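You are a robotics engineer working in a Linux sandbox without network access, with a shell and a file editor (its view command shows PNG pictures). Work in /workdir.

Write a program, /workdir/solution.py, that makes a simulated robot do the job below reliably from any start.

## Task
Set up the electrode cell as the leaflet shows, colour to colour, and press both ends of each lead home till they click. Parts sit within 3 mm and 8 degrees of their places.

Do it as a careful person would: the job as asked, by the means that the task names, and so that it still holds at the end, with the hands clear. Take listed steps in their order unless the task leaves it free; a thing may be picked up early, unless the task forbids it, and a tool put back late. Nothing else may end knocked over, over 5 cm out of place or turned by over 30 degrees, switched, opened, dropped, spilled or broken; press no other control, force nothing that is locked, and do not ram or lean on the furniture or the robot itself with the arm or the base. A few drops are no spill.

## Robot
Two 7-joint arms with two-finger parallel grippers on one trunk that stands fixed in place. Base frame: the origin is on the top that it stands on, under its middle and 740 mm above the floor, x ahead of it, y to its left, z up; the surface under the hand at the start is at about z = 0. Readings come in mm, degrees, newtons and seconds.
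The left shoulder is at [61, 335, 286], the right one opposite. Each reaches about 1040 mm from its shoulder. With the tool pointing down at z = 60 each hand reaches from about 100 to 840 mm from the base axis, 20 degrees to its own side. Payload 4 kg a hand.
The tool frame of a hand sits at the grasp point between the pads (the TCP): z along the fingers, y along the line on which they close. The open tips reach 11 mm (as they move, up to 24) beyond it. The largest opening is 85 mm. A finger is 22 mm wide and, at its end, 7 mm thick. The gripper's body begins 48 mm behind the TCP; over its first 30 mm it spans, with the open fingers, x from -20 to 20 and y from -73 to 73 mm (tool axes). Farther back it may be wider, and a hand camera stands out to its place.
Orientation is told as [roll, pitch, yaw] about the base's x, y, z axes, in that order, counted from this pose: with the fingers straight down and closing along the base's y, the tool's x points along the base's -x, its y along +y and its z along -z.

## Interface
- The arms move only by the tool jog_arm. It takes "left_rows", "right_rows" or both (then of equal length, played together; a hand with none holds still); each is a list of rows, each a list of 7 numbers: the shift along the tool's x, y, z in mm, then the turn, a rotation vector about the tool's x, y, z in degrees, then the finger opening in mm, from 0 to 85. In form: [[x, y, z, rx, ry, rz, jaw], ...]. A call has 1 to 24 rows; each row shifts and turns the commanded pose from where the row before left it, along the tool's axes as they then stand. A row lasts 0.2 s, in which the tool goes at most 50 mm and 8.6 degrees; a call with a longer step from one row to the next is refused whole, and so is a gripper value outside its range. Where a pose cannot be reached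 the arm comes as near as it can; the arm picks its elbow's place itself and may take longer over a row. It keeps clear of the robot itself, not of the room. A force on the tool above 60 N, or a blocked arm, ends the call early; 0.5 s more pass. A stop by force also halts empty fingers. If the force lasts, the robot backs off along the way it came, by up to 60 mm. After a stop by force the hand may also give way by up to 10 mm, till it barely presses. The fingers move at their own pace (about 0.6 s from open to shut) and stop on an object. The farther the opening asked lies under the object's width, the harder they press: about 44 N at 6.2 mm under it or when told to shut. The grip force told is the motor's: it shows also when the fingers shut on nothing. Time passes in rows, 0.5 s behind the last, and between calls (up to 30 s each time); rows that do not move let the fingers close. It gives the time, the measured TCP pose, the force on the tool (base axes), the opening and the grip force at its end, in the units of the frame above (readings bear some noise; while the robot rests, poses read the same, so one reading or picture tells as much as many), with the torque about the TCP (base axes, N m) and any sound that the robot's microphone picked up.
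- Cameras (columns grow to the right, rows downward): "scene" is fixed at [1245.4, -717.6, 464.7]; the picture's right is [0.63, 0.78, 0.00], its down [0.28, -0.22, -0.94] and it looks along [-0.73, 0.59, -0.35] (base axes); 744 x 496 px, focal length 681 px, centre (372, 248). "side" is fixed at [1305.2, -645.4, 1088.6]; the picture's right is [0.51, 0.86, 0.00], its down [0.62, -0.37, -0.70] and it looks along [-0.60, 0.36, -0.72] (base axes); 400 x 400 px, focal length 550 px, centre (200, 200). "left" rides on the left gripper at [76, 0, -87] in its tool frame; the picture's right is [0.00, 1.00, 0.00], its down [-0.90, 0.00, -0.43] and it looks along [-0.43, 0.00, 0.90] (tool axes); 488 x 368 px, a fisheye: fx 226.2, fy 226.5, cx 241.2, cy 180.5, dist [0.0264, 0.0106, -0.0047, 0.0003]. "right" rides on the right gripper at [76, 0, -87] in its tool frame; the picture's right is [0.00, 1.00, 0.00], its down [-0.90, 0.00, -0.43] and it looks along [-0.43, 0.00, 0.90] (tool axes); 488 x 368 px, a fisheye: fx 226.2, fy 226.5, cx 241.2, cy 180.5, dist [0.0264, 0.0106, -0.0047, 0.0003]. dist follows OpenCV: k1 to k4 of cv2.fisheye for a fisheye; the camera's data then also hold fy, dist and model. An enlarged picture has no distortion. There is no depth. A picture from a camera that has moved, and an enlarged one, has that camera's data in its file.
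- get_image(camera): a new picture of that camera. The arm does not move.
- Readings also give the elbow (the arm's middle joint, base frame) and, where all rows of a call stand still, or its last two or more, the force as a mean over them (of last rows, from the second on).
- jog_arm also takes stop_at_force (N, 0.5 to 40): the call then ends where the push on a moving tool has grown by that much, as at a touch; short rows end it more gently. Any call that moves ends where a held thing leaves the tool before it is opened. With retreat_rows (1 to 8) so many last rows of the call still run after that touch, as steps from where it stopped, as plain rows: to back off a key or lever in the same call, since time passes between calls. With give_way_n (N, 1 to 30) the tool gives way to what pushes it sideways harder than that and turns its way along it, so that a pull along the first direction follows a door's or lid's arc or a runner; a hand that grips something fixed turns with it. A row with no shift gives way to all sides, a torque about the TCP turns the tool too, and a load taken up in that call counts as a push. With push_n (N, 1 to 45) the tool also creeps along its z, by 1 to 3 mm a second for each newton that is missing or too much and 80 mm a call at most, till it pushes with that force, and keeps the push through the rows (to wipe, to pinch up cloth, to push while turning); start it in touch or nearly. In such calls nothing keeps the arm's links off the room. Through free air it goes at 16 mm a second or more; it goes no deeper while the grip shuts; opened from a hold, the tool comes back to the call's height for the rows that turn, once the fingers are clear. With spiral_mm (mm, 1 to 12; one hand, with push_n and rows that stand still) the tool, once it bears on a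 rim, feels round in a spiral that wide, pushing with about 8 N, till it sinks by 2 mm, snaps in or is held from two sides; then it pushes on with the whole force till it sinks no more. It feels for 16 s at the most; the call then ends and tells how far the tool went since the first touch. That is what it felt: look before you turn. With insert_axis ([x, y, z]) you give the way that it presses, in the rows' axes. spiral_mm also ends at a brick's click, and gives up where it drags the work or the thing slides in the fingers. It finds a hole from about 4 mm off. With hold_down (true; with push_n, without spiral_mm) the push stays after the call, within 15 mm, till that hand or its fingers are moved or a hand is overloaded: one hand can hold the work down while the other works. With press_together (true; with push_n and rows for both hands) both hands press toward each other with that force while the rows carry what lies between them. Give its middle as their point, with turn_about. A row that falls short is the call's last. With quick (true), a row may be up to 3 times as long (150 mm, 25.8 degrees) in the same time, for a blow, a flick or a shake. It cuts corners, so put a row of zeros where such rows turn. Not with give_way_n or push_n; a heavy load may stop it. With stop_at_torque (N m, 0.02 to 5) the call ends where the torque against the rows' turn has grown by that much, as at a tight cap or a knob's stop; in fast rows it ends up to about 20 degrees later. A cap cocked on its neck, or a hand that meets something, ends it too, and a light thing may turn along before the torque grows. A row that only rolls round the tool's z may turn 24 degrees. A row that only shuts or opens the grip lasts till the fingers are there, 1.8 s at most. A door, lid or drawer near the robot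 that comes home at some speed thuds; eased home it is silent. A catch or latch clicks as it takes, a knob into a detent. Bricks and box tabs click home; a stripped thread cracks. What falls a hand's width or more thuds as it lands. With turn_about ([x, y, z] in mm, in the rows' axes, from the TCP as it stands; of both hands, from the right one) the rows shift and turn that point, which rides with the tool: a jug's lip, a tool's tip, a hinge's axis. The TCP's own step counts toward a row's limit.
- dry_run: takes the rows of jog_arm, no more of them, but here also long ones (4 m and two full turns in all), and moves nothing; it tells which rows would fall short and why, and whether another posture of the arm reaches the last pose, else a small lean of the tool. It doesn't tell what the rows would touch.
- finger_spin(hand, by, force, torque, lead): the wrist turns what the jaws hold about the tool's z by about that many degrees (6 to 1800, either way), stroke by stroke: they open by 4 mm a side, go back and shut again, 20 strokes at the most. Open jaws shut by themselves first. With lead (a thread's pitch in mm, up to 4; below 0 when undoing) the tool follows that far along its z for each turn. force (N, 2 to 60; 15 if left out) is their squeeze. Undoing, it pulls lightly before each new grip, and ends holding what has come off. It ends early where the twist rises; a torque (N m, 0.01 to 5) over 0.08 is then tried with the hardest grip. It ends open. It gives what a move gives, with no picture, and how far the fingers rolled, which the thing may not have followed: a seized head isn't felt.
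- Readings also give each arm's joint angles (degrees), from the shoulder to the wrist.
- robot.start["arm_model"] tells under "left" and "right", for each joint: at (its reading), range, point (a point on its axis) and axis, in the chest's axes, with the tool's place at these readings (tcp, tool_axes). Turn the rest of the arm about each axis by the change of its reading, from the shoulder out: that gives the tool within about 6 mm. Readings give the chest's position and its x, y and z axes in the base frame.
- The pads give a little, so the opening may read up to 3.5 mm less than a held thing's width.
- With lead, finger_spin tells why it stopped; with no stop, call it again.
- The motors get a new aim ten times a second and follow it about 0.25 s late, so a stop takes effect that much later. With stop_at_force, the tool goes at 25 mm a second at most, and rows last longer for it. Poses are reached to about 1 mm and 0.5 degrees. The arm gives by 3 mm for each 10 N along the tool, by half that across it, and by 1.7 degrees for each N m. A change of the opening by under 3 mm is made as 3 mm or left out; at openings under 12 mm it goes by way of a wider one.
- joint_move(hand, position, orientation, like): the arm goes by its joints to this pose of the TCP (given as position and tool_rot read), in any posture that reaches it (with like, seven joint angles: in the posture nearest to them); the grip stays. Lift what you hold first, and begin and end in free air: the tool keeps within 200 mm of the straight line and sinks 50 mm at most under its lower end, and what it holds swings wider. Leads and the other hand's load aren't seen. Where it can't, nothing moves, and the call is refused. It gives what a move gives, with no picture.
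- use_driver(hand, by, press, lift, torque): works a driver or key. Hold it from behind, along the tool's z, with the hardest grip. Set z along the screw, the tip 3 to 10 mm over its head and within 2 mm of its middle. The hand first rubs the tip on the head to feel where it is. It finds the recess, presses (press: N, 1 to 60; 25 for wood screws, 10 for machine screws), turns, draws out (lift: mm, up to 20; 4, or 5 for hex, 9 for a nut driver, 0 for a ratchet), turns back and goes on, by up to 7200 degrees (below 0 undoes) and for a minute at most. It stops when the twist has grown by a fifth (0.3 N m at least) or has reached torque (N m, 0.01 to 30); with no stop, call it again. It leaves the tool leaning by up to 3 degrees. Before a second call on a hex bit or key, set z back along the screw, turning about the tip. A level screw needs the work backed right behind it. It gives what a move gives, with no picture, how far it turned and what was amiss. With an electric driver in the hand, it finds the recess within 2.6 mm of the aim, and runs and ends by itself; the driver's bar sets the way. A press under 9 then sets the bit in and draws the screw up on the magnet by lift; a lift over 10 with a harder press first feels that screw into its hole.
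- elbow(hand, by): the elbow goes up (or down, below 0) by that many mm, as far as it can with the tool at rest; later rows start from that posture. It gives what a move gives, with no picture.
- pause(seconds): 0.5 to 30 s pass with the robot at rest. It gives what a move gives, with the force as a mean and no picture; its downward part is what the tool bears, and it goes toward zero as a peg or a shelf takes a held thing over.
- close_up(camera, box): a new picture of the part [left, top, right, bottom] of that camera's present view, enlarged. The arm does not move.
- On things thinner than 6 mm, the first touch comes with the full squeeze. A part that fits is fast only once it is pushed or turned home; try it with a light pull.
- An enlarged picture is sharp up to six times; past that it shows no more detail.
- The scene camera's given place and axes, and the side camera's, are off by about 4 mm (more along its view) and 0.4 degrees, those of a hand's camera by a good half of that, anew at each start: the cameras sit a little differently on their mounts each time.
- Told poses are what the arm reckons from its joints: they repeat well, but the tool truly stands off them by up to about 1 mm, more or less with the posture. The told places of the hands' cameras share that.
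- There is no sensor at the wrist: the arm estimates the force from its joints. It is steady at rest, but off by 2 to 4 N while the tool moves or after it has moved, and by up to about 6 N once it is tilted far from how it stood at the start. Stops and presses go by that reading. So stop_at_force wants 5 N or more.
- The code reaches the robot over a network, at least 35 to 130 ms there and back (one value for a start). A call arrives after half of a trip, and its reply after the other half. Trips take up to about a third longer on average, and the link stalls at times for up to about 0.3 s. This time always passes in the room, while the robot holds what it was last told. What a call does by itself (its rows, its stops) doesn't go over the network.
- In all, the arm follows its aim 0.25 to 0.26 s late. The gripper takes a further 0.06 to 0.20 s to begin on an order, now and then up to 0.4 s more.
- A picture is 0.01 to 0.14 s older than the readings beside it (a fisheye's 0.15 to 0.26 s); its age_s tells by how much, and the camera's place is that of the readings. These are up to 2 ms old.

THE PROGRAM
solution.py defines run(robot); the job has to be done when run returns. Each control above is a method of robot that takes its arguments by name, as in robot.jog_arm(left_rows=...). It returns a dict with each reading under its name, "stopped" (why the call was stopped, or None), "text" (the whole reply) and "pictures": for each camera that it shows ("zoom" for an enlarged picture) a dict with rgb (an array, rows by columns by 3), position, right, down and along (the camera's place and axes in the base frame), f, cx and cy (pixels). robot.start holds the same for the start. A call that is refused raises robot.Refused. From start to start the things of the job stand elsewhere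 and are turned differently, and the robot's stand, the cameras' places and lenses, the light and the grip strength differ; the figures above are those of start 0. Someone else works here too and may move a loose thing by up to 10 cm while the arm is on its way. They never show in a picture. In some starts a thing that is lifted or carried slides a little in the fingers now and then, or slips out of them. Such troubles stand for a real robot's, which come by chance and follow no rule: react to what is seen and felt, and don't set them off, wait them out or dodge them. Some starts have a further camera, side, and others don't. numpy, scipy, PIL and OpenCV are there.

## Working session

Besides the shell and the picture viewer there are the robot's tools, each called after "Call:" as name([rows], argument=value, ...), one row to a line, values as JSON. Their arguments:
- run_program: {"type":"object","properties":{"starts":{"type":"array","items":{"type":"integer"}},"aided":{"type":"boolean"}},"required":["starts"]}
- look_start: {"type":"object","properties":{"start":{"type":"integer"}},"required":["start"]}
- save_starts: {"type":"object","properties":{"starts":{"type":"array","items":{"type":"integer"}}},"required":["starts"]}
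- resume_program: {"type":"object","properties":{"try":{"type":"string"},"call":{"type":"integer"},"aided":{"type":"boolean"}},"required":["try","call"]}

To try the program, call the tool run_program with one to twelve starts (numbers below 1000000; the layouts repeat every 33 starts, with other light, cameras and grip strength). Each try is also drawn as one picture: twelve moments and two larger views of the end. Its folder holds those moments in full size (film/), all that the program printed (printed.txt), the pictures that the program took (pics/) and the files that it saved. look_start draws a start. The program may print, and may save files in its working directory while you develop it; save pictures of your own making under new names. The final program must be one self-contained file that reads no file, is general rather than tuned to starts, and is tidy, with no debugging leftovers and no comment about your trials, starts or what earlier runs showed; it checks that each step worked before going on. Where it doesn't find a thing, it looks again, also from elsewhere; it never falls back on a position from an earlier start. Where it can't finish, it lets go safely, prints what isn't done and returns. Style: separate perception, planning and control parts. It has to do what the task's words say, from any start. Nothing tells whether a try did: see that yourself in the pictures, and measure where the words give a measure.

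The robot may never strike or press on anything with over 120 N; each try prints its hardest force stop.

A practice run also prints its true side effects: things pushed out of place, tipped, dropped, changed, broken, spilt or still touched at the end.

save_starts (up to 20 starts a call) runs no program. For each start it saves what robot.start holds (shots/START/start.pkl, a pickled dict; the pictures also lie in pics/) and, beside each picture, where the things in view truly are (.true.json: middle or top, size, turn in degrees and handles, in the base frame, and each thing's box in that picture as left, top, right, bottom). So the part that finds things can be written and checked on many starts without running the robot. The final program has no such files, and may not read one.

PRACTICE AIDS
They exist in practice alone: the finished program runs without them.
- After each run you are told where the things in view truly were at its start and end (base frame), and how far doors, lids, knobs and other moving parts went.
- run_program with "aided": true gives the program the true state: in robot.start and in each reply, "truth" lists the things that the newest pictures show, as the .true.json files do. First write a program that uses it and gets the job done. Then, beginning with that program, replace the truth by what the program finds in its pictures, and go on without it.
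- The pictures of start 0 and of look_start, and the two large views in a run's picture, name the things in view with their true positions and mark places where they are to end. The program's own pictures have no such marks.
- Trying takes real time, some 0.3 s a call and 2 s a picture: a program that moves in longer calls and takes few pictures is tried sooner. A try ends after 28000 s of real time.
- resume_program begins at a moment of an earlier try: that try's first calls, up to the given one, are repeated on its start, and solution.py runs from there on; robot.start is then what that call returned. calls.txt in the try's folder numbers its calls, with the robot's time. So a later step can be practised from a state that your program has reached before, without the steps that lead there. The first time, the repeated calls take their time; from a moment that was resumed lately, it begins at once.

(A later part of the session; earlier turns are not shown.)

View /tmp/s0.png

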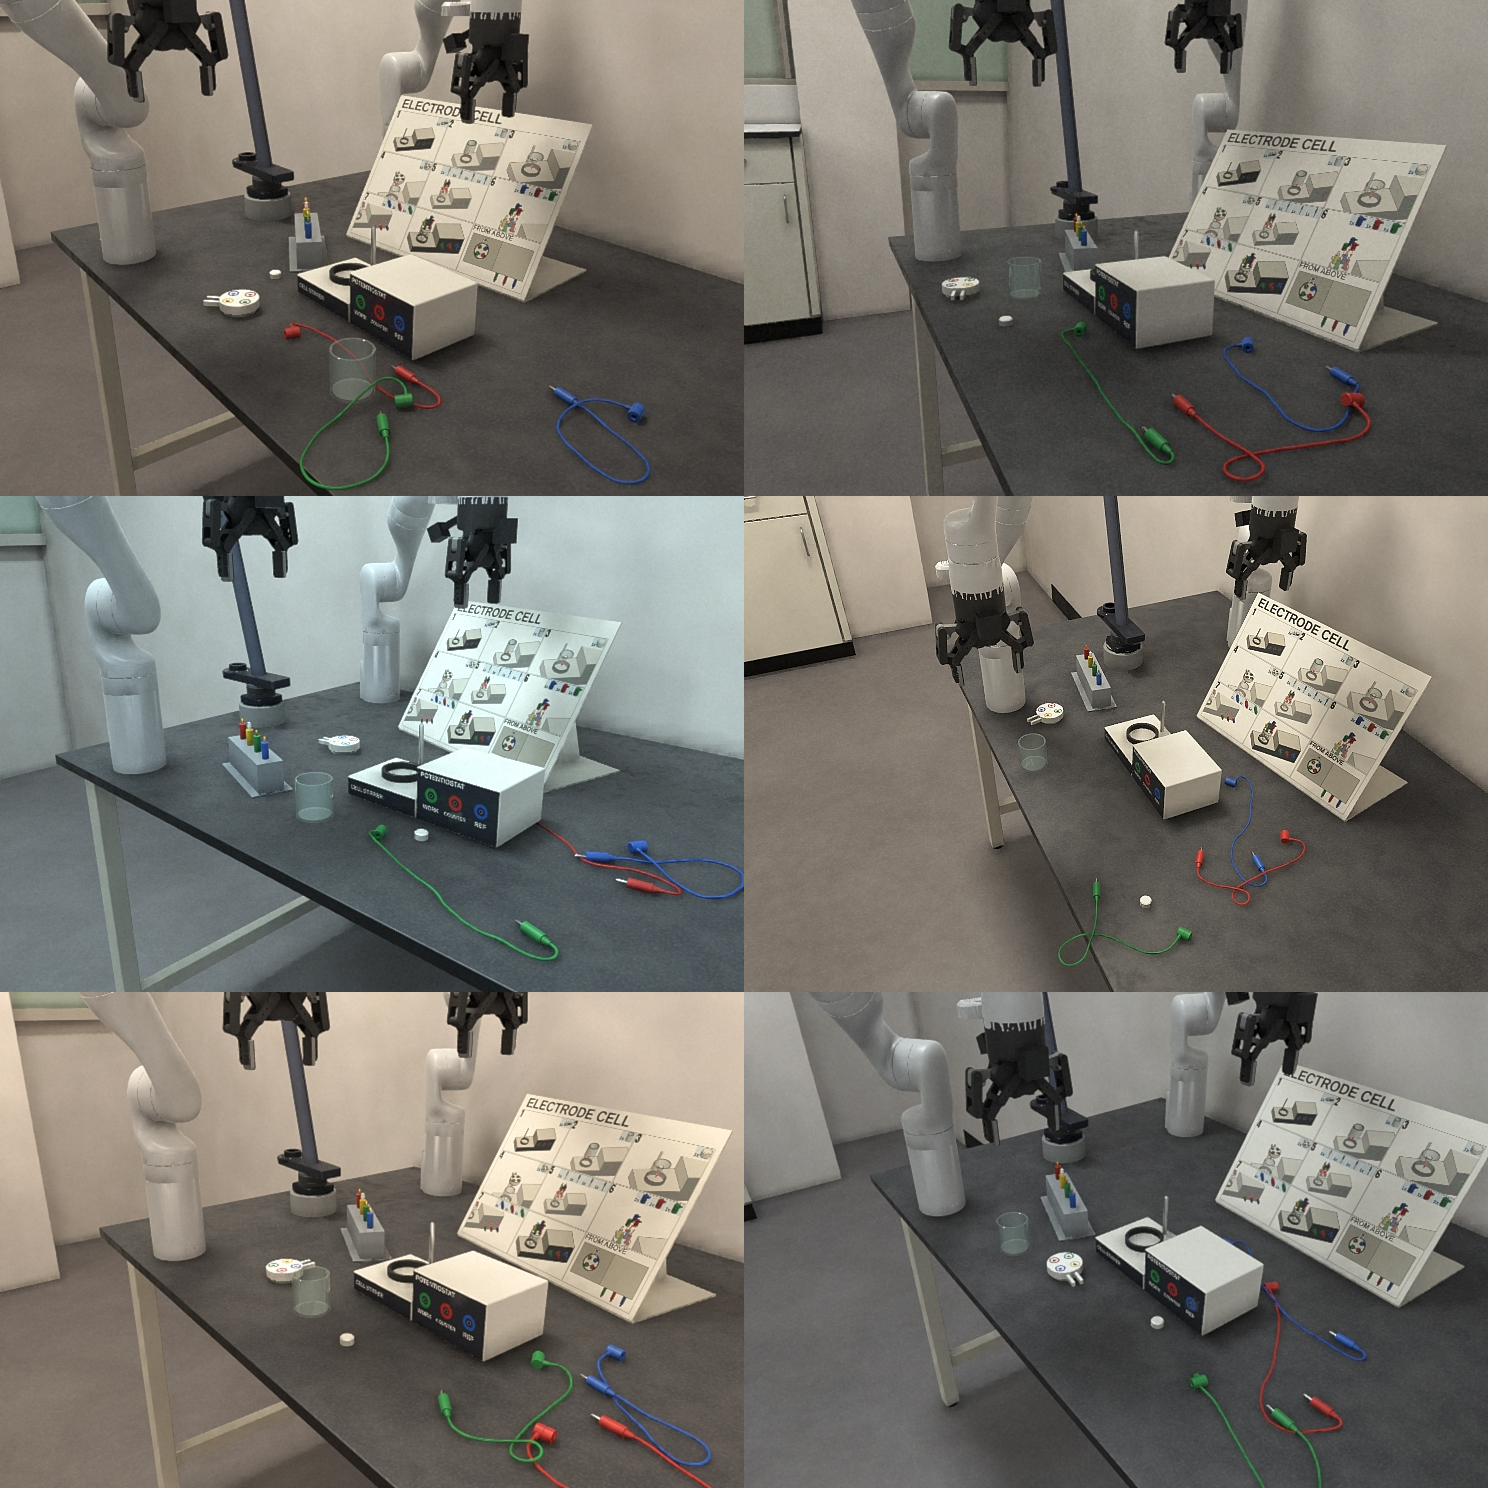

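View /tmp/s6.png

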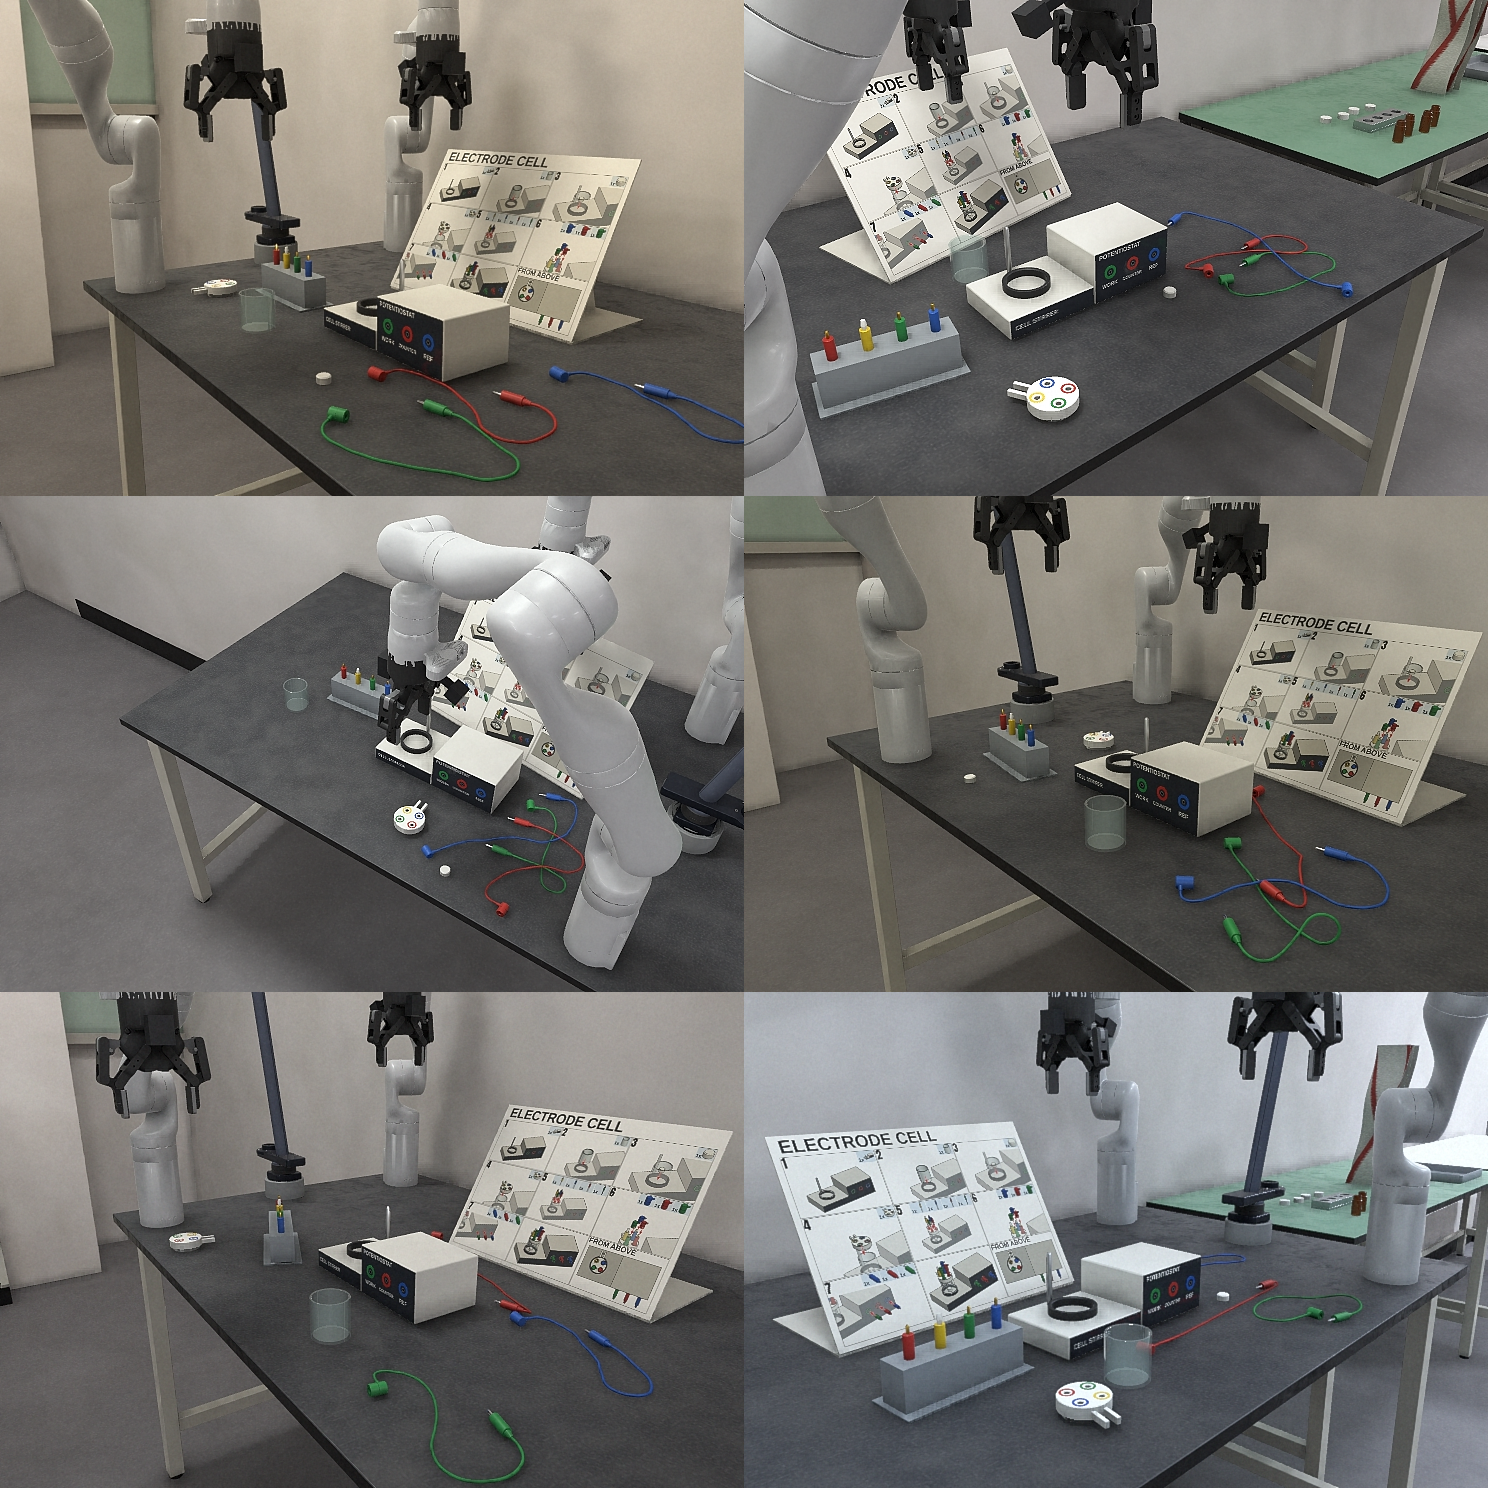

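```bash
cd /workdir; mkdir -p dev; cat > dev/tab.py <<'EOF'
import json,glob,numpy as np
def things(i):
    T={}
    for f in glob.glob(f'/workdir/shots/{i}/pics/*.true.json'):
        for t in json.load(open(f))['things']: T[t['name']]=t
    return T
if __name__=='__main__':
  for n in ['potentiostat','leaflet','electrode holder','glass cell','stirring magnet','cell lid','green connector','red connector','blue connector','green plug','red plug','blue plug','red electrode','yellow gas tube']:
    print(n)
    for i in range(20):
        t=things(i).get(n)
        print('  ',i,t and (t['centre'],t['size'],t['yaw'],t['tilt'],t['foot_top_z']))
EOF
python3 dev/tab.py
```

```text
potentiostat
   0 ([530.0, -118.0, 56.0], [280.0, 120.0, 111.0], 0.0, 0, [0.0, 111.0])
   1 ([530.0, -118.0, 56.0], [280.0, 120.0, 111.0], 0.0, 0, [0.0, 111.0])
   2 ([580.0, -118.0, 56.0], [280.0, 120.0, 111.0], 0.0, 0, [0.0, 111.0])
   3 ([430.0, -118.0, 56.0], [280.0, 120.0, 111.0], 0.0, 0, [0.0, 111.0])
   4 ([530.0, -118.0, 56.0], [280.0, 120.0, 111.0], 0.0, 0, [0.0, 111.0])
   5 ([530.0, -118.0, 56.0], [280.0, 120.0, 111.0], 0.0, 0, [0.0, 111.0])
   6 ([630.0, -118.0, 56.0], [280.0, 120.0, 111.0], 0.0, 0, [0.0, 111.0])
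   7 ([530.0, -118.0, 56.0], [280.0, 120.0, 111.0], 0.0, 0, [0.0, 111.0])
   8 ([470.0, 118.0, 56.0], [280.0, 120.0, 111.0], 180.0, 0, [0.0, 111.0])
   9 ([530.0, -118.0, 56.0], [280.0, 120.0, 111.0], 0.0, 0, [0.0, 111.0])
   10 ([630.0, -118.0, 56.0], [280.0, 120.0, 111.0], 0.0, 0, [0.0, 111.0])
   11 ([570.0, 118.0, 56.0], [280.0, 120.0, 111.0], 180.0, 0, [0.0, 111.0])
   12 ([530.0, -118.0, 56.0], [280.0, 120.0, 111.0], 0.0, 0, [0.0, 111.0])
   13 ([580.0, -118.0, 56.0], [280.0, 120.0, 111.0], 0.0, 0, [0.0, 111.0])
   14 ([530.0, -118.0, 56.0], [280.0, 120.0, 111.0], 0.0, 0, [0.0, 111.0])
   15 ([530.0, -118.0, 56.0], [280.0, 120.0, 111.0], 0.0, 0, [0.0, 111.0])
   16 ([530.0, -118.0, 56.0], [280.0, 120.0, 111.0], 0.0, 0, [0.0, 111.0])
   17 ([530.0, -118.0, 56.0], [280.0, 120.0, 111.0], 0.0, 0, [0.0, 111.0])
   18 ([580.0, -118.0, 56.0], [280.0, 120.0, 111.0], 0.0, 0, [0.0, 111.0])
   19 ([530.0, -118.0, 56.0], [280.0, 120.0, 111.0], 0.0, 0, [0.0, 111.0])
leaflet
   0 ([422.0, 162.0, 133.0], [420.0, 193.0, 265.0], 5.0, 0, [0.0, 265.0])
   1 ([569.0, 149.0, 133.0], [420.0, 193.0, 265.0], 9.0, 0, [0.0, 265.0])
   2 ([491.0, 190.0, 133.0], [420.0, 193.0, 265.0], -16.0, 0, [0.0, 265.0])
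   3 ([486.0, 182.0, 133.0], [420.0, 193.0, 265.0], 12.0, 0, [0.0, 265.0])
   4 ([529.0, 199.0, 133.0], [420.0, 193.0, 265.0], -9.0, 0, [0.0, 265.0])
   5 ([594.0, 219.0, 133.0], [420.0, 193.0, 265.0], -1.0, 0, [0.0, 265.0])
   6 ([558.0, 165.0, 133.0], [420.0, 193.0, 265.0], 2.0, 0, [0.0, 265.0])
   7 ([508.0, 207.0, 133.0], [420.0, 193.0, 265.0], 14.0, 0, [0.0, 265.0])
   8 ([392.0, -95.0, 133.0], [420.0, 193.0, 265.0], 170.0, 0, [0.0, 265.0])
   9 ([633.0, 183.0, 133.0], [420.0, 193.0, 265.0], -5.0, 0, [0.0, 265.0])
   10 None
   11 ([688.0, -142.0, 133.0], [420.0, 193.0, 265.0], -179.0, 0, [0.0, 265.0])
   12 ([485.0, 191.0, 133.0], [420.0, 193.0, 265.0], -6.0, 0, [0.0, 265.0])
   13 ([706.0, 113.0, 133.0], [420.0, 193.0, 265.0], 14.0, 0, [0.0, 265.0])
   14 ([461.0, 164.0, 133.0], [420.0, 193.0, 265.0], 4.0, 0, [0.0, 265.0])
   15 ([656.0, 170.0, 133.0], [420.0, 193.0, 265.0], -12.0, 0, [0.0, 265.0])
   16 ([480.0, 166.0, 133.0], [420.0, 193.0, 265.0], -7.0, 0, [0.0, 265.0])
   17 ([610.0, 175.0, 133.0], [420.0, 193.0, 265.0], -12.0, 0, [0.0, 265.0])
   18 ([484.0, 180.0, 133.0], [420.0, 193.0, 265.0], -8.0, 0, [0.0, 265.0])
   19 ([613.0, 211.0, 133.0], [420.0, 193.0, 265.0], -3.0, 0, [0.0, 265.0])
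electrode holder
   0 ([253.0, -65.0, 27.0], [176.0, 70.0, 54.0], -32.0, 0, [0.0, 54.0])
   1 ([241.0, -86.0, 27.0], [176.0, 70.0, 54.0], -15.0, 0, [0.0, 54.0])
   2 ([265.0, -226.0, 27.0], [176.0, 70.0, 54.0], -20.0, 0, [0.0, 54.0])
   3 None
   4 ([235.0, -37.0, 27.0], [176.0, 70.0, 54.0], -28.0, 0, [0.0, 54.0])
   5 None
   6 ([305.0, -129.0, 27.0], [176.0, 70.0, 54.0], -1.0, 0, [0.0, 54.0])
   7 ([238.0, -152.0, 27.0], [176.0, 70.0, 54.0], -10.0, 0, [0.0, 54.0])
   8 None
   9 ([247.0, -197.0, 27.0], [176.0, 70.0, 54.0], -8.0, 0, [0.0, 54.0])
   10 ([367.0, -189.0, 27.0], [176.0, 70.0, 54.0], -25.0, 0, [0.0, 54.0])
   11 None
   12 ([268.0, -98.0, 27.0], [176.0, 70.0, 54.0], -20.0, 0, [0.0, 54.0])
   13 ([320.0, -159.0, 27.0], [176.0, 70.0, 54.0], 4.0, 0, [0.0, 54.0])
   14 ([288.0, -242.0, 27.0], [176.0, 70.0, 54.0], 6.0, 0, [0.0, 54.0])
   15 None
   16 None
   17 None
   18 ([278.0, -98.0, 27.0], [176.0, 70.0, 54.0], -11.0, 0, [0.0, 54.0])
   19 ([198.0, -69.0, 27.0], [176.0, 70.0, 54.0], 37.0, 0, [0.0, 54.0])
glass cell
   0 ([675.0, -281.0, 30.0], [56.0, 56.0, 60.0], 177.0, 0, [0.0, 60.0])
   1 ([384.0, -242.0, 30.0], [56.0, 56.0, 60.0], 9.0, 0, [0.0, 60.0])
   2 ([458.0, -265.0, 30.0], [56.0, 56.0, 60.0], 97.0, 0, [0.0, 60.0])
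   3 ([308.0, -344.0, 30.0], [56.0, 56.0, 60.0], -109.0, 0, [0.0, 60.0])
   4 ([408.0, -267.0, 30.0], [56.0, 56.0, 60.0], -161.0, 0, [0.0, 60.0])
   5 ([289.0, -285.0, 30.0], [56.0, 56.0, 60.0], 67.0, 0, [0.0, 60.0])
   6 ([429.0, -262.0, 30.0], [56.0, 56.0, 60.0], 90.0, 0, [0.0, 60.0])
   7 ([433.0, 9.0, 30.0], [56.0, 56.0, 60.0], 107.0, 0, [0.0, 60.0])
   8 ([864.0, 135.0, 30.0], [56.0, 56.0, 60.0], 52.0, 0, [0.0, 60.0])
   9 ([593.0, -279.0, 30.0], [56.0, 56.0, 60.0], -172.0, 0, [0.0, 60.0])
   10 ([726.0, -291.0, 30.0], [56.0, 56.0, 60.0], 32.0, 0, [0.0, 60.0])
   11 ([693.0, 259.0, 30.0], [56.0, 56.0, 60.0], 50.0, 0, [0.0, 60.0])
   12 ([194.0, -335.0, 30.0], [56.0, 56.0, 60.0], -162.0, 0, [0.0, 60.0])
   13 ([364.0, -40.0, 30.0], [56.0, 56.0, 60.0], -148.0, 0, [0.0, 60.0])
   14 ([704.0, -337.0, 30.0], [56.0, 56.0, 60.0], 33.0, 0, [0.0, 60.0])
   15 ([342.0, -323.0, 30.0], [56.0, 56.0, 60.0], 52.0, 0, [0.0, 60.0])
   16 ([276.0, -17.0, 30.0], [56.0, 56.0, 60.0], 99.0, 0, [0.0, 60.0])
   17 ([470.0, -265.0, 30.0], [56.0, 56.0, 60.0], -44.0, 0, [0.0, 60.0])
   18 ([654.0, -277.0, 30.0], [56.0, 56.0, 60.0], 9.0, 0, [0.0, 60.0])
   19 ([526.0, -254.0, 30.0], [56.0, 56.0, 60.0], 47.0, 0, [0.0, 60.0])
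stirring magnet
   0 ([312.0, -171.0, 6.0], [19.0, 19.0, 11.0], -155.0, 0, [0.0, 11.0])
   1 ([505.0, -308.0, 6.0], [19.0, 19.0, 11.0], 145.0, 0, [0.0, 11.0])
   2 ([623.0, -218.0, 6.0], [19.0, 19.0, 11.0], -69.0, 0, [0.0, 11.0])
   3 ([732.0, -294.0, 6.0], [19.0, 19.0, 11.0], -149.0, 0, [0.0, 11.0])
   4 ([521.0, -284.0, 6.0], [19.0, 19.0, 11.0], -133.0, 0, [0.0, 11.0])
   5 ([608.0, -212.0, 6.0], [19.0, 19.0, 11.0], -109.0, 0, [0.0, 11.0])
   6 ([677.0, -294.0, 6.0], [19.0, 19.0, 11.0], -83.0, 0, [0.0, 11.0])
   7 ([635.0, -223.0, 6.0], [19.0, 19.0, 11.0], 139.0, 0, [0.0, 11.0])
   8 ([332.0, 349.0, 6.0], [19.0, 19.0, 11.0], -173.0, 0, [0.0, 11.0])
   9 ([265.0, -306.0, 6.0], [19.0, 19.0, 11.0], -68.0, 0, [0.0, 11.0])
   10 ([506.0, 52.0, 6.0], [19.0, 19.0, 11.0], -16.0, 0, [0.0, 11.0])
   11 ([373.0, 182.0, 6.0], [19.0, 19.0, 11.0], -122.0, 0, [0.0, 11.0])
   12 ([673.0, -262.0, 6.0], [19.0, 19.0, 11.0], 145.0, 0, [0.0, 11.0])
   13 ([331.0, -258.0, 6.0], [19.0, 19.0, 11.0], -48.0, 0, [0.0, 11.0])
   14 ([513.0, -227.0, 6.0], [19.0, 19.0, 11.0], 172.0, 0, [0.0, 11.0])
   15 ([96.0, -203.0, 6.0], [19.0, 19.0, 11.0], -171.0, 0, [0.0, 11.0])
   16 ([428.0, 7.0, 6.0], [19.0, 19.0, 11.0], 158.0, 0, [0.0, 11.0])
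   17 ([391.0, -305.0, 6.0], [19.0, 19.0, 11.0], -173.0, 0, [0.0, 11.0])
   18 ([745.0, -297.0, 6.0], [19.0, 19.0, 11.0], 119.0, 0, [0.0, 11.0])
   19 ([369.0, -207.0, 6.0], [19.0, 19.0, 11.0], 158.0, 0, [0.0, 11.0])
cell lid
   0 ([380.0, -289.0, 11.0], [60.0, 84.0, 22.0], 134.0, 0, [0.0, 22.0])
   1 ([350.0, -343.0, 11.0], [60.0, 84.0, 22.0], -107.0, 0, [0.0, 22.0])
   2 ([266.0, -25.0, 11.0], [60.0, 84.0, 22.0], 100.0, 0, [0.0, 22.0])
   3 ([168.0, -269.0, 11.0], [60.0, 84.0, 22.0], -167.0, 0, [0.0, 22.0])
   4 ([280.0, -226.0, 11.0], [60.0, 84.0, 22.0], 0.0, 0, [0.0, 22.0])
   5 ([421.0, -255.0, 11.0], [60.0, 84.0, 22.0], -99.0, 0, [0.0, 22.0])
   6 ([199.0, -236.0, 11.0], [60.0, 84.0, 22.0], 177.0, 0, [0.0, 22.0])
   7 ([356.0, -307.0, 11.0], [60.0, 84.0, 22.0], 31.0, 0, [0.0, 22.0])
   8 ([448.0, 279.0, 11.0], [60.0, 84.0, 22.0], -178.0, 0, [0.0, 22.0])
   9 ([258.0, -11.0, 11.0], [60.0, 84.0, 22.0], 36.0, 0, [0.0, 22.0])
   10 ([262.0, -329.0, 11.0], [60.0, 84.0, 22.0], -12.0, 0, [0.0, 22.0])
   11 ([789.0, 291.0, 11.0], [60.0, 84.0, 22.0], -13.0, 0, [0.0, 22.0])
   12 ([368.0, -252.0, 11.0], [60.0, 84.0, 22.0], -138.0, 0, [0.0, 22.0])
   13 ([470.0, -264.0, 11.0], [60.0, 84.0, 22.0], -59.0, 0, [0.0, 22.0])
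   14 ([494.0, -336.0, 11.0], [60.0, 84.0, 22.0], 175.0, 0, [0.0, 22.0])
   15 ([562.0, -312.0, 11.0], [60.0, 84.0, 22.0], 125.0, 0, [0.0, 22.0])
   16 ([478.0, -283.0, 11.0], [60.0, 84.0, 22.0], 48.0, 0, [0.0, 22.0])
   17 ([216.0, -274.0, 11.0], [60.0, 84.0, 22.0], 103.0, 0, [0.0, 22.0])
   18 ([380.0, -316.0, 11.0], [60.0, 84.0, 22.0], 45.0, 0, [0.0, 22.0])
   19 ([240.0, -207.0, 11.0], [60.0, 84.0, 22.0], -80.0, 0, [0.0, 22.0])
green connector
   0 ([736.0, -252.0, 9.0], [22.0, 15.0, 21.0], 146.0, 84, [0.0, 17.0])
   1 ([581.0, -224.0, 6.0], [22.0, 15.0, 21.0], -123.0, 90, [-3.0, 16.0])
   2 ([575.0, -254.0, 6.0], [22.0, 15.0, 21.0], -157.0, 90, [-4.0, 16.0])
   3 ([817.0, -270.0, 8.0], [22.0, 15.0, 21.0], -57.0, 90, [0.0, 15.0])
   4 ([716.0, -122.0, 8.0], [22.0, 15.0, 21.0], 34.0, 90, [0.0, 15.0])
   5 ([734.0, -246.0, 7.0], [22.0, 15.0, 21.0], 167.0, 90, [0.0, 15.0])
   6 ([778.0, -341.0, 7.0], [22.0, 15.0, 21.0], -64.0, 90, [-1.0, 16.0])
   7 ([723.0, -254.0, 7.0], [22.0, 15.0, 21.0], -114.0, 90, [-2.0, 16.0])
   8 ([273.0, 114.0, 8.0], [22.0, 15.0, 21.0], -150.0, 90, [0.0, 15.0])
   9 ([719.0, -164.0, 7.0], [22.0, 15.0, 21.0], -39.0, 90, [-1.0, 15.0])
   10 ([877.0, -317.0, 8.0], [22.0, 15.0, 21.0], 167.0, 90, [0.0, 15.0])
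   11 ([349.0, 326.0, 7.0], [22.0, 15.0, 21.0], -10.0, 90, [-1.0, 15.0])
   12 ([598.0, -283.0, 8.0], [22.0, 15.0, 21.0], 94.0, 90, [0.0, 15.0])
   13 ([605.0, -224.0, 8.0], [22.0, 15.0, 21.0], 97.0, 90, [0.0, 15.0])
   14 ([594.0, -4.0, 8.0], [22.0, 15.0, 21.0], 70.0, 90, [0.0, 15.0])
   15 ([725.0, -145.0, 8.0], [22.0, 15.0, 21.0], -45.0, 90, [0.0, 15.0])
   16 ([622.0, -16.0, 8.0], [22.0, 15.0, 21.0], 152.0, 90, [0.0, 16.0])
   17 ([726.0, -246.0, 6.0], [22.0, 15.0, 21.0], -154.0, 90, [-4.0, 16.0])
   18 ([766.0, -80.0, 8.0], [22.0, 15.0, 21.0], -115.0, 90, [0.0, 16.0])
   19 ([670.0, -255.0, 7.0], [22.0, 15.0, 21.0], -46.0, 90, [-1.0, 16.0])
red connector
   0 ([509.0, -264.0, 8.0], [22.0, 15.0, 21.0], 164.0, 90, [0.0, 16.0])
   1 ([904.0, -32.0, 9.0], [22.0, 15.0, 21.0], -4.0, 77, [-2.0, 21.0])
   2 ([658.0, -22.0, 8.0], [22.0, 15.0, 21.0], -128.0, 90, [0.0, 15.0])
   3 ([705.0, 4.0, 8.0], [22.0, 15.0, 21.0], 55.0, 90, [0.0, 16.0])
   4 ([813.0, -239.0, 7.0], [22.0, 15.0, 21.0], -81.0, 90, [-1.0, 16.0])
   5 ([655.0, -10.0, 8.0], [22.0, 15.0, 21.0], -27.0, 90, [0.0, 15.0])
   6 ([708.0, -230.0, 8.0], [22.0, 15.0, 21.0], 94.0, 90, [0.0, 15.0])
   7 ([720.0, -213.0, 8.0], [22.0, 15.0, 21.0], 139.0, 90, [0.0, 16.0])
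   8 ([212.0, 363.0, 8.0], [22.0, 15.0, 21.0], 0.0, 90, [0.0, 15.0])
   9 ([625.0, 12.0, 6.0], [22.0, 15.0, 21.0], -173.0, 90, [-4.0, 16.0])
   10 ([489.0, 98.0, 7.0], [22.0, 15.0, 21.0], -67.0, 90, [-1.0, 16.0])
   11 ([618.0, 227.0, 7.0], [22.0, 15.0, 21.0], -170.0, 90, [-1.0, 15.0])
   12 ([517.0, -275.0, 7.0], [22.0, 15.0, 21.0], 57.0, 90, [0.0, 15.0])
   13 ([688.0, -256.0, 7.0], [22.0, 15.0, 21.0], -118.0, 90, [-2.0, 16.0])
   14 ([830.0, -13.0, 7.0], [22.0, 15.0, 21.0], 152.0, 90, [-1.0, 16.0])
   15 ([778.0, -19.0, 7.0], [22.0, 15.0, 21.0], -122.0, 90, [0.0, 15.0])
   16 ([587.0, -324.0, 7.0], [22.0, 15.0, 21.0], -156.0, 90, [0.0, 15.0])
   17 ([764.0, -89.0, 7.0], [22.0, 15.0, 21.0], -138.0, 90, [-1.0, 16.0])
   18 ([511.0, 23.0, 8.0], [22.0, 15.0, 21.0], -165.0, 90, [0.0, 15.0])
   19 ([725.0, -143.0, 7.0], [22.0, 15.0, 21.0], -148.0, 90, [-3.0, 16.0])
blue connector
   0 ([919.0, -57.0, 8.0], [22.0, 15.0, 21.0], -164.0, 90, [0.0, 16.0])
   1 ([723.0, -42.0, 6.0], [22.0, 15.0, 21.0], -126.0, 90, [-4.0, 16.0])
   2 ([863.0, -59.0, 8.0], [22.0, 15.0, 21.0], -34.0, 90, [0.0, 15.0])
   3 ([531.0, -5.0, 8.0], [22.0, 15.0, 21.0], 122.0, 90, [0.0, 16.0])
   4 ([763.0, -33.0, 7.0], [22.0, 15.0, 21.0], -91.0, 90, [0.0, 15.0])
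   5 ([518.0, 28.0, 8.0], [22.0, 15.0, 21.0], 86.0, 90, [-1.0, 16.0])
   6 ([845.0, -43.0, 8.0], [22.0, 15.0, 21.0], 78.0, 90, [0.0, 15.0])
   7 ([841.0, -381.0, 8.0], [22.0, 15.0, 21.0], 128.0, 90, [0.0, 15.0])
   8 ([379.0, 329.0, 7.0], [22.0, 15.0, 21.0], -119.0, 90, [0.0, 15.0])
   9 ([746.0, -285.0, 6.0], [22.0, 15.0, 21.0], -47.0, 90, [-4.0, 16.0])
   10 ([845.0, -43.0, 8.0], [22.0, 15.0, 21.0], 78.0, 90, [0.0, 15.0])
   11 ([357.0, 50.0, 7.0], [22.0, 15.0, 21.0], -144.0, 90, [0.0, 15.0])
   12 ([733.0, -298.0, 8.0], [22.0, 15.0, 21.0], 34.0, 90, [0.0, 15.0])
   13 ([745.0, -350.0, 7.0], [22.0, 15.0, 21.0], 168.0, 90, [0.0, 15.0])
   14 ([744.0, -38.0, 8.0], [22.0, 15.0, 21.0], 108.0, 90, [0.0, 15.0])
   15 ([744.0, -41.0, 7.0], [22.0, 15.0, 21.0], 89.0, 90, [-3.0, 16.0])
   16 ([481.0, 6.0, 8.0], [22.0, 15.0, 21.0], 51.0, 90, [0.0, 15.0])
   17 ([572.0, -224.0, 6.0], [22.0, 15.0, 21.0], -84.0, 90, [-4.0, 16.0])
   18 ([784.0, -34.0, 8.0], [22.0, 15.0, 21.0], 162.0, 90, [0.0, 15.0])
   19 ([695.0, -348.0, 9.0], [22.0, 15.0, 21.0], -161.0, 83, [0.0, 18.0])
green plug
   0 ([756.0, -300.0, 6.0], [12.0, 12.0, 51.0], -123.0, 90, [0.0, 12.0])
   1 ([879.0, -261.0, 6.0], [12.0, 12.0, 51.0], -89.0, 90, [0.0, 12.0])
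   2 ([852.0, -320.0, 6.0], [12.0, 12.0, 51.0], -109.0, 90, [0.0, 12.0])
   3 ([675.0, -358.0, 6.0], [12.0, 12.0, 51.0], 68.0, 90, [-1.0, 13.0])
   4 ([708.0, -281.0, 6.0], [12.0, 12.0, 51.0], -126.0, 90, [-1.0, 13.0])
   5 ([843.0, -203.0, 6.0], [12.0, 12.0, 51.0], -91.0, 90, [-1.0, 13.0])
   6 ([823.0, -238.0, 6.0], [12.0, 12.0, 51.0], -81.0, 90, [-1.0, 13.0])
   7 ([799.0, -233.0, 6.0], [12.0, 12.0, 51.0], -88.0, 90, [-1.0, 13.0])
   8 ([276.0, 250.0, 6.0], [12.0, 12.0, 51.0], 96.0, 90, [0.0, 12.0])
   9 ([839.0, -313.0, 6.0], [12.0, 12.0, 51.0], -126.0, 90, [0.0, 12.0])
   10 ([1005.0, -247.0, 6.0], [12.0, 12.0, 51.0], -108.0, 90, [0.0, 12.0])
   11 ([333.0, 359.0, 6.0], [12.0, 12.0, 51.0], 74.0, 90, [-1.0, 13.0])
   12 ([817.0, -333.0, 6.0], [12.0, 12.0, 51.0], -95.0, 90, [0.0, 12.0])
   13 ([903.0, -251.0, 6.0], [12.0, 12.0, 51.0], -93.0, 90, [0.0, 12.0])
   14 ([744.0, -241.0, 6.0], [12.0, 12.0, 51.0], -89.0, 90, [-1.0, 13.0])
   15 ([848.0, -241.0, 6.0], [12.0, 12.0, 51.0], -106.0, 90, [0.0, 12.0])
   16 ([714.0, -290.0, 6.0], [12.0, 12.0, 51.0], -109.0, 90, [0.0, 12.0])
   17 ([844.0, -203.0, 7.0], [12.0, 12.0, 51.0], -107.0, 92, [-1.0, 14.0])
   18 ([796.0, -342.0, 6.0], [12.0, 12.0, 51.0], -86.0, 90, [-1.0, 13.0])
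   19 ([815.0, -330.0, 6.0], [12.0, 12.0, 51.0], -18.0, 89, [0.0, 13.0])
red plug
   0 ([690.0, -210.0, 6.0], [12.0, 12.0, 51.0], -94.0, 90, [0.0, 12.0])
   1 ([829.0, -201.0, 6.0], [12.0, 12.0, 51.0], 89.0, 90, [-1.0, 13.0])
   2 ([898.0, -151.0, 6.0], [12.0, 12.0, 51.0], 114.0, 90, [0.0, 12.0])
   3 ([682.0, -163.0, 6.0], [12.0, 12.0, 51.0], -129.0, 90, [0.0, 12.0])
   4 ([847.0, -167.0, 6.0], [12.0, 12.0, 51.0], -91.0, 90, [0.0, 12.0])
   5 ([859.0, -147.0, 6.0], [12.0, 12.0, 51.0], 96.0, 90, [0.0, 12.0])
   6 ([856.0, -148.0, 6.0], [12.0, 12.0, 51.0], 136.0, 90, [0.0, 12.0])
   7 ([844.0, -197.0, 6.0], [12.0, 12.0, 51.0], -134.0, 90, [0.0, 12.0])
   8 ([274.0, 164.0, 6.0], [12.0, 12.0, 51.0], 89.0, 90, [0.0, 12.0])
   9 ([818.0, -218.0, 6.0], [12.0, 12.0, 51.0], 77.0, 90, [0.0, 12.0])
   10 ([803.0, -22.0, 6.0], [12.0, 12.0, 51.0], 110.0, 90, [0.0, 12.0])
   11 ([270.0, 199.0, 6.0], [12.0, 12.0, 51.0], -95.0, 90, [0.0, 12.0])
   12 ([849.0, -195.0, 6.0], [12.0, 12.0, 51.0], -160.0, 90, [0.0, 12.0])
   13 ([834.0, -172.0, 6.0], [12.0, 12.0, 51.0], 84.0, 90, [0.0, 12.0])
   14 ([840.0, -179.0, 6.0], [12.0, 12.0, 51.0], 103.0, 90, [0.0, 12.0])
   15 ([774.0, -227.0, 6.0], [12.0, 12.0, 51.0], 66.0, 90, [0.0, 12.0])
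   16 ([811.0, -239.0, 6.0], [12.0, 12.0, 51.0], 118.0, 90, [0.0, 12.0])
   17 ([774.0, -234.0, 6.0], [12.0, 12.0, 51.0], 111.0, 90, [0.0, 12.0])
   18 ([768.0, -173.0, 6.0], [12.0, 12.0, 51.0], 94.0, 90, [0.0, 12.0])
   19 ([844.0, -100.0, 6.0], [12.0, 12.0, 51.0], 89.0, 90, [0.0, 12.0])
blue plug
   0 ([847.0, -91.0, 6.0], [12.0, 12.0, 51.0], 88.0, 90, [0.0, 12.0])
   1 ([844.0, 7.0, 6.0], [12.0, 12.0, 51.0], -95.0, 90, [0.0, 12.0])
   2 ([829.0, -118.0, 6.0], [12.0, 12.0, 51.0], 124.0, 90, [-1.0, 13.0])
   3 ([733.0, -77.0, 6.0], [12.0, 12.0, 51.0], 83.0, 90, [0.0, 12.0])
   4 ([790.0, -110.0, 6.0], [12.0, 12.0, 51.0], 87.0, 90, [0.0, 12.0])
   5 ([801.0, -18.0, 6.0], [12.0, 12.0, 51.0], 96.0, 90, [0.0, 12.0])
   6 ([943.0, 8.0, 6.0], [12.0, 12.0, 51.0], 102.0, 90, [0.0, 12.0])
   7 ([809.0, -48.0, 6.0], [12.0, 12.0, 51.0], 113.0, 90, [0.0, 12.0])
   8 ([252.0, 67.0, 6.0], [12.0, 12.0, 51.0], -69.0, 90, [0.0, 12.0])
   9 ([820.0, -82.0, 6.0], [12.0, 12.0, 51.0], 104.0, 90, [0.0, 12.0])
   10 ([943.0, 3.0, 6.0], [12.0, 12.0, 51.0], 80.0, 90, [0.0, 12.0])
   11 ([257.0, -2.0, 6.0], [12.0, 12.0, 51.0], -104.0, 90, [-1.0, 13.0])
   12 ([702.0, -14.0, 6.0], [12.0, 12.0, 51.0], 111.0, 90, [0.0, 12.0])
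   13 ([921.0, -91.0, 6.0], [12.0, 12.0, 51.0], 90.0, 90, [0.0, 12.0])
   14 ([844.0, 6.0, 6.0], [12.0, 12.0, 51.0], 126.0, 90, [0.0, 12.0])
   15 ([844.0, 5.0, 6.0], [12.0, 12.0, 51.0], 89.0, 90, [-1.0, 13.0])
   16 ([733.0, -84.0, 6.0], [12.0, 12.0, 51.0], 82.0, 90, [0.0, 12.0])
   17 ([844.0, -32.0, 6.0], [12.0, 12.0, 51.0], 86.0, 90, [-1.0, 13.0])
   18 ([894.0, 7.0, 6.0], [12.0, 12.0, 51.0], 98.0, 90, [0.0, 12.0])
   19 ([905.0, -87.0, 6.0], [12.0, 12.0, 51.0], 74.0, 90, [-1.0, 13.0])
red electrode
   0 ([202.0, -34.0, 51.0], [12.0, 12.0, 82.0], -32.0, 0, [10.0, 92.0])
   1 ([183.0, -71.0, 51.0], [12.0, 12.0, 82.0], -15.0, 0, [10.0, 92.0])
   2 ([209.0, -206.0, 51.0], [12.0, 12.0, 82.0], -20.0, 0, [10.0, 92.0])
   3 ([38.0, -114.0, 51.0], [12.0, 12.0, 82.0], -9.0, 0, [10.0, 92.0])
   4 ([182.0, -9.0, 51.0], [12.0, 12.0, 82.0], -28.0, 0, [10.0, 92.0])
   5 ([192.0, -130.0, 51.0], [12.0, 12.0, 82.0], -19.0, 0, [10.0, 92.0])
   6 ([245.0, -128.0, 51.0], [12.0, 12.0, 82.0], -1.0, 0, [10.0, 92.0])
   7 ([179.0, -141.0, 51.0], [12.0, 12.0, 82.0], -10.0, 0, [10.0, 92.0])
   8 ([796.0, 41.0, 51.0], [12.0, 12.0, 82.0], -178.0, 0, [10.0, 92.0])
   9 ([188.0, -189.0, 51.0], [12.0, 12.0, 82.0], -8.0, 0, [10.0, 92.0])
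   10 ([312.0, -164.0, 51.0], [12.0, 12.0, 82.0], -25.0, 0, [10.0, 92.0])
   11 ([901.0, 130.0, 51.0], [12.0, 12.0, 82.0], -178.0, 0, [10.0, 92.0])
   12 ([211.0, -78.0, 51.0], [12.0, 12.0, 82.0], -20.0, 0, [10.0, 92.0])
   13 ([260.0, -163.0, 51.0], [12.0, 12.0, 82.0], 4.0, 0, [10.0, 92.0])
   14 ([229.0, -248.0, 51.0], [12.0, 12.0, 82.0], 6.0, 0, [10.0, 92.0])
   15 ([200.0, -197.0, 51.0], [12.0, 12.0, 82.0], 32.0, 0, [10.0, 92.0])
   16 ([188.0, -239.0, 51.0], [12.0, 12.0, 82.0], 9.0, 0, [10.0, 92.0])
   17 ([191.0, -63.0, 51.0], [12.0, 12.0, 82.0], 23.0, 0, [10.0, 92.0])
   18 ([219.0, -87.0, 51.0], [12.0, 12.0, 82.0], -11.0, 0, [10.0, 92.0])
   19 ([150.0, -106.0, 51.0], [12.0, 12.0, 82.0], 37.0, 0, [10.0, 92.0])
yellow gas tube
   0 ([236.0, -55.0, 52.0], [12.0, 12.0, 84.0], -32.0, 0, [10.0, 94.0])
   1 ([222.0, -81.0, 52.0], [12.0, 12.0, 84.0], -15.0, 0, [10.0, 94.0])
   2 ([246.0, -219.0, 52.0], [12.0, 12.0, 84.0], -20.0, 0, [10.0, 94.0])
   3 ([77.0, -120.0, 52.0], [12.0, 12.0, 84.0], -9.0, 0, [10.0, 94.0])
   4 ([217.0, -28.0, 52.0], [12.0, 12.0, 84.0], -28.0, 0, [10.0, 94.0])
   5 ([230.0, -143.0, 52.0], [12.0, 12.0, 84.0], -19.0, 0, [10.0, 94.0])
   6 ([285.0, -128.0, 52.0], [12.0, 12.0, 84.0], -1.0, 0, [10.0, 94.0])
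   7 ([218.0, -148.0, 52.0], [12.0, 12.0, 84.0], -10.0, 0, [10.0, 94.0])
   8 ([756.0, 39.0, 52.0], [12.0, 12.0, 84.0], -178.0, 0, [10.0, 94.0])
   9 ([227.0, -194.0, 52.0], [12.0, 12.0, 84.0], -8.0, 0, [10.0, 94.0])
   10 ([348.0, -181.0, 52.0], [12.0, 12.0, 84.0], -25.0, 0, [10.0, 94.0])
   11 ([861.0, 129.0, 52.0], [12.0, 12.0, 84.0], -178.0, 0, [10.0, 94.0])
   12 ([249.0, -91.0, 52.0], [12.0, 12.0, 84.0], -20.0, 0, [10.0, 94.0])
   13 ([300.0, -160.0, 52.0], [12.0, 12.0, 84.0], 4.0, 0, [10.0, 94.0])
   14 ([268.0, -244.0, 52.0], [12.0, 12.0, 84.0], 6.0, 0, [10.0, 94.0])
   15 ([234.0, -176.0, 52.0], [12.0, 12.0, 84.0], 32.0, 0, [10.0, 94.0])
   16 ([227.0, -232.0, 52.0], [12.0, 12.0, 84.0], 9.0, 0, [10.0, 94.0])
   17 ([228.0, -48.0, 52.0], [12.0, 12.0, 84.0], 23.0, 0, [10.0, 94.0])
   18 ([258.0, -94.0, 52.0], [12.0, 12.0, 84.0], -11.0, 0, [10.0, 94.0])
   19 ([182.0, -82.0, 52.0], [12.0, 12.0, 84.0], 37.0, 0, [10.0, 94.0])
```

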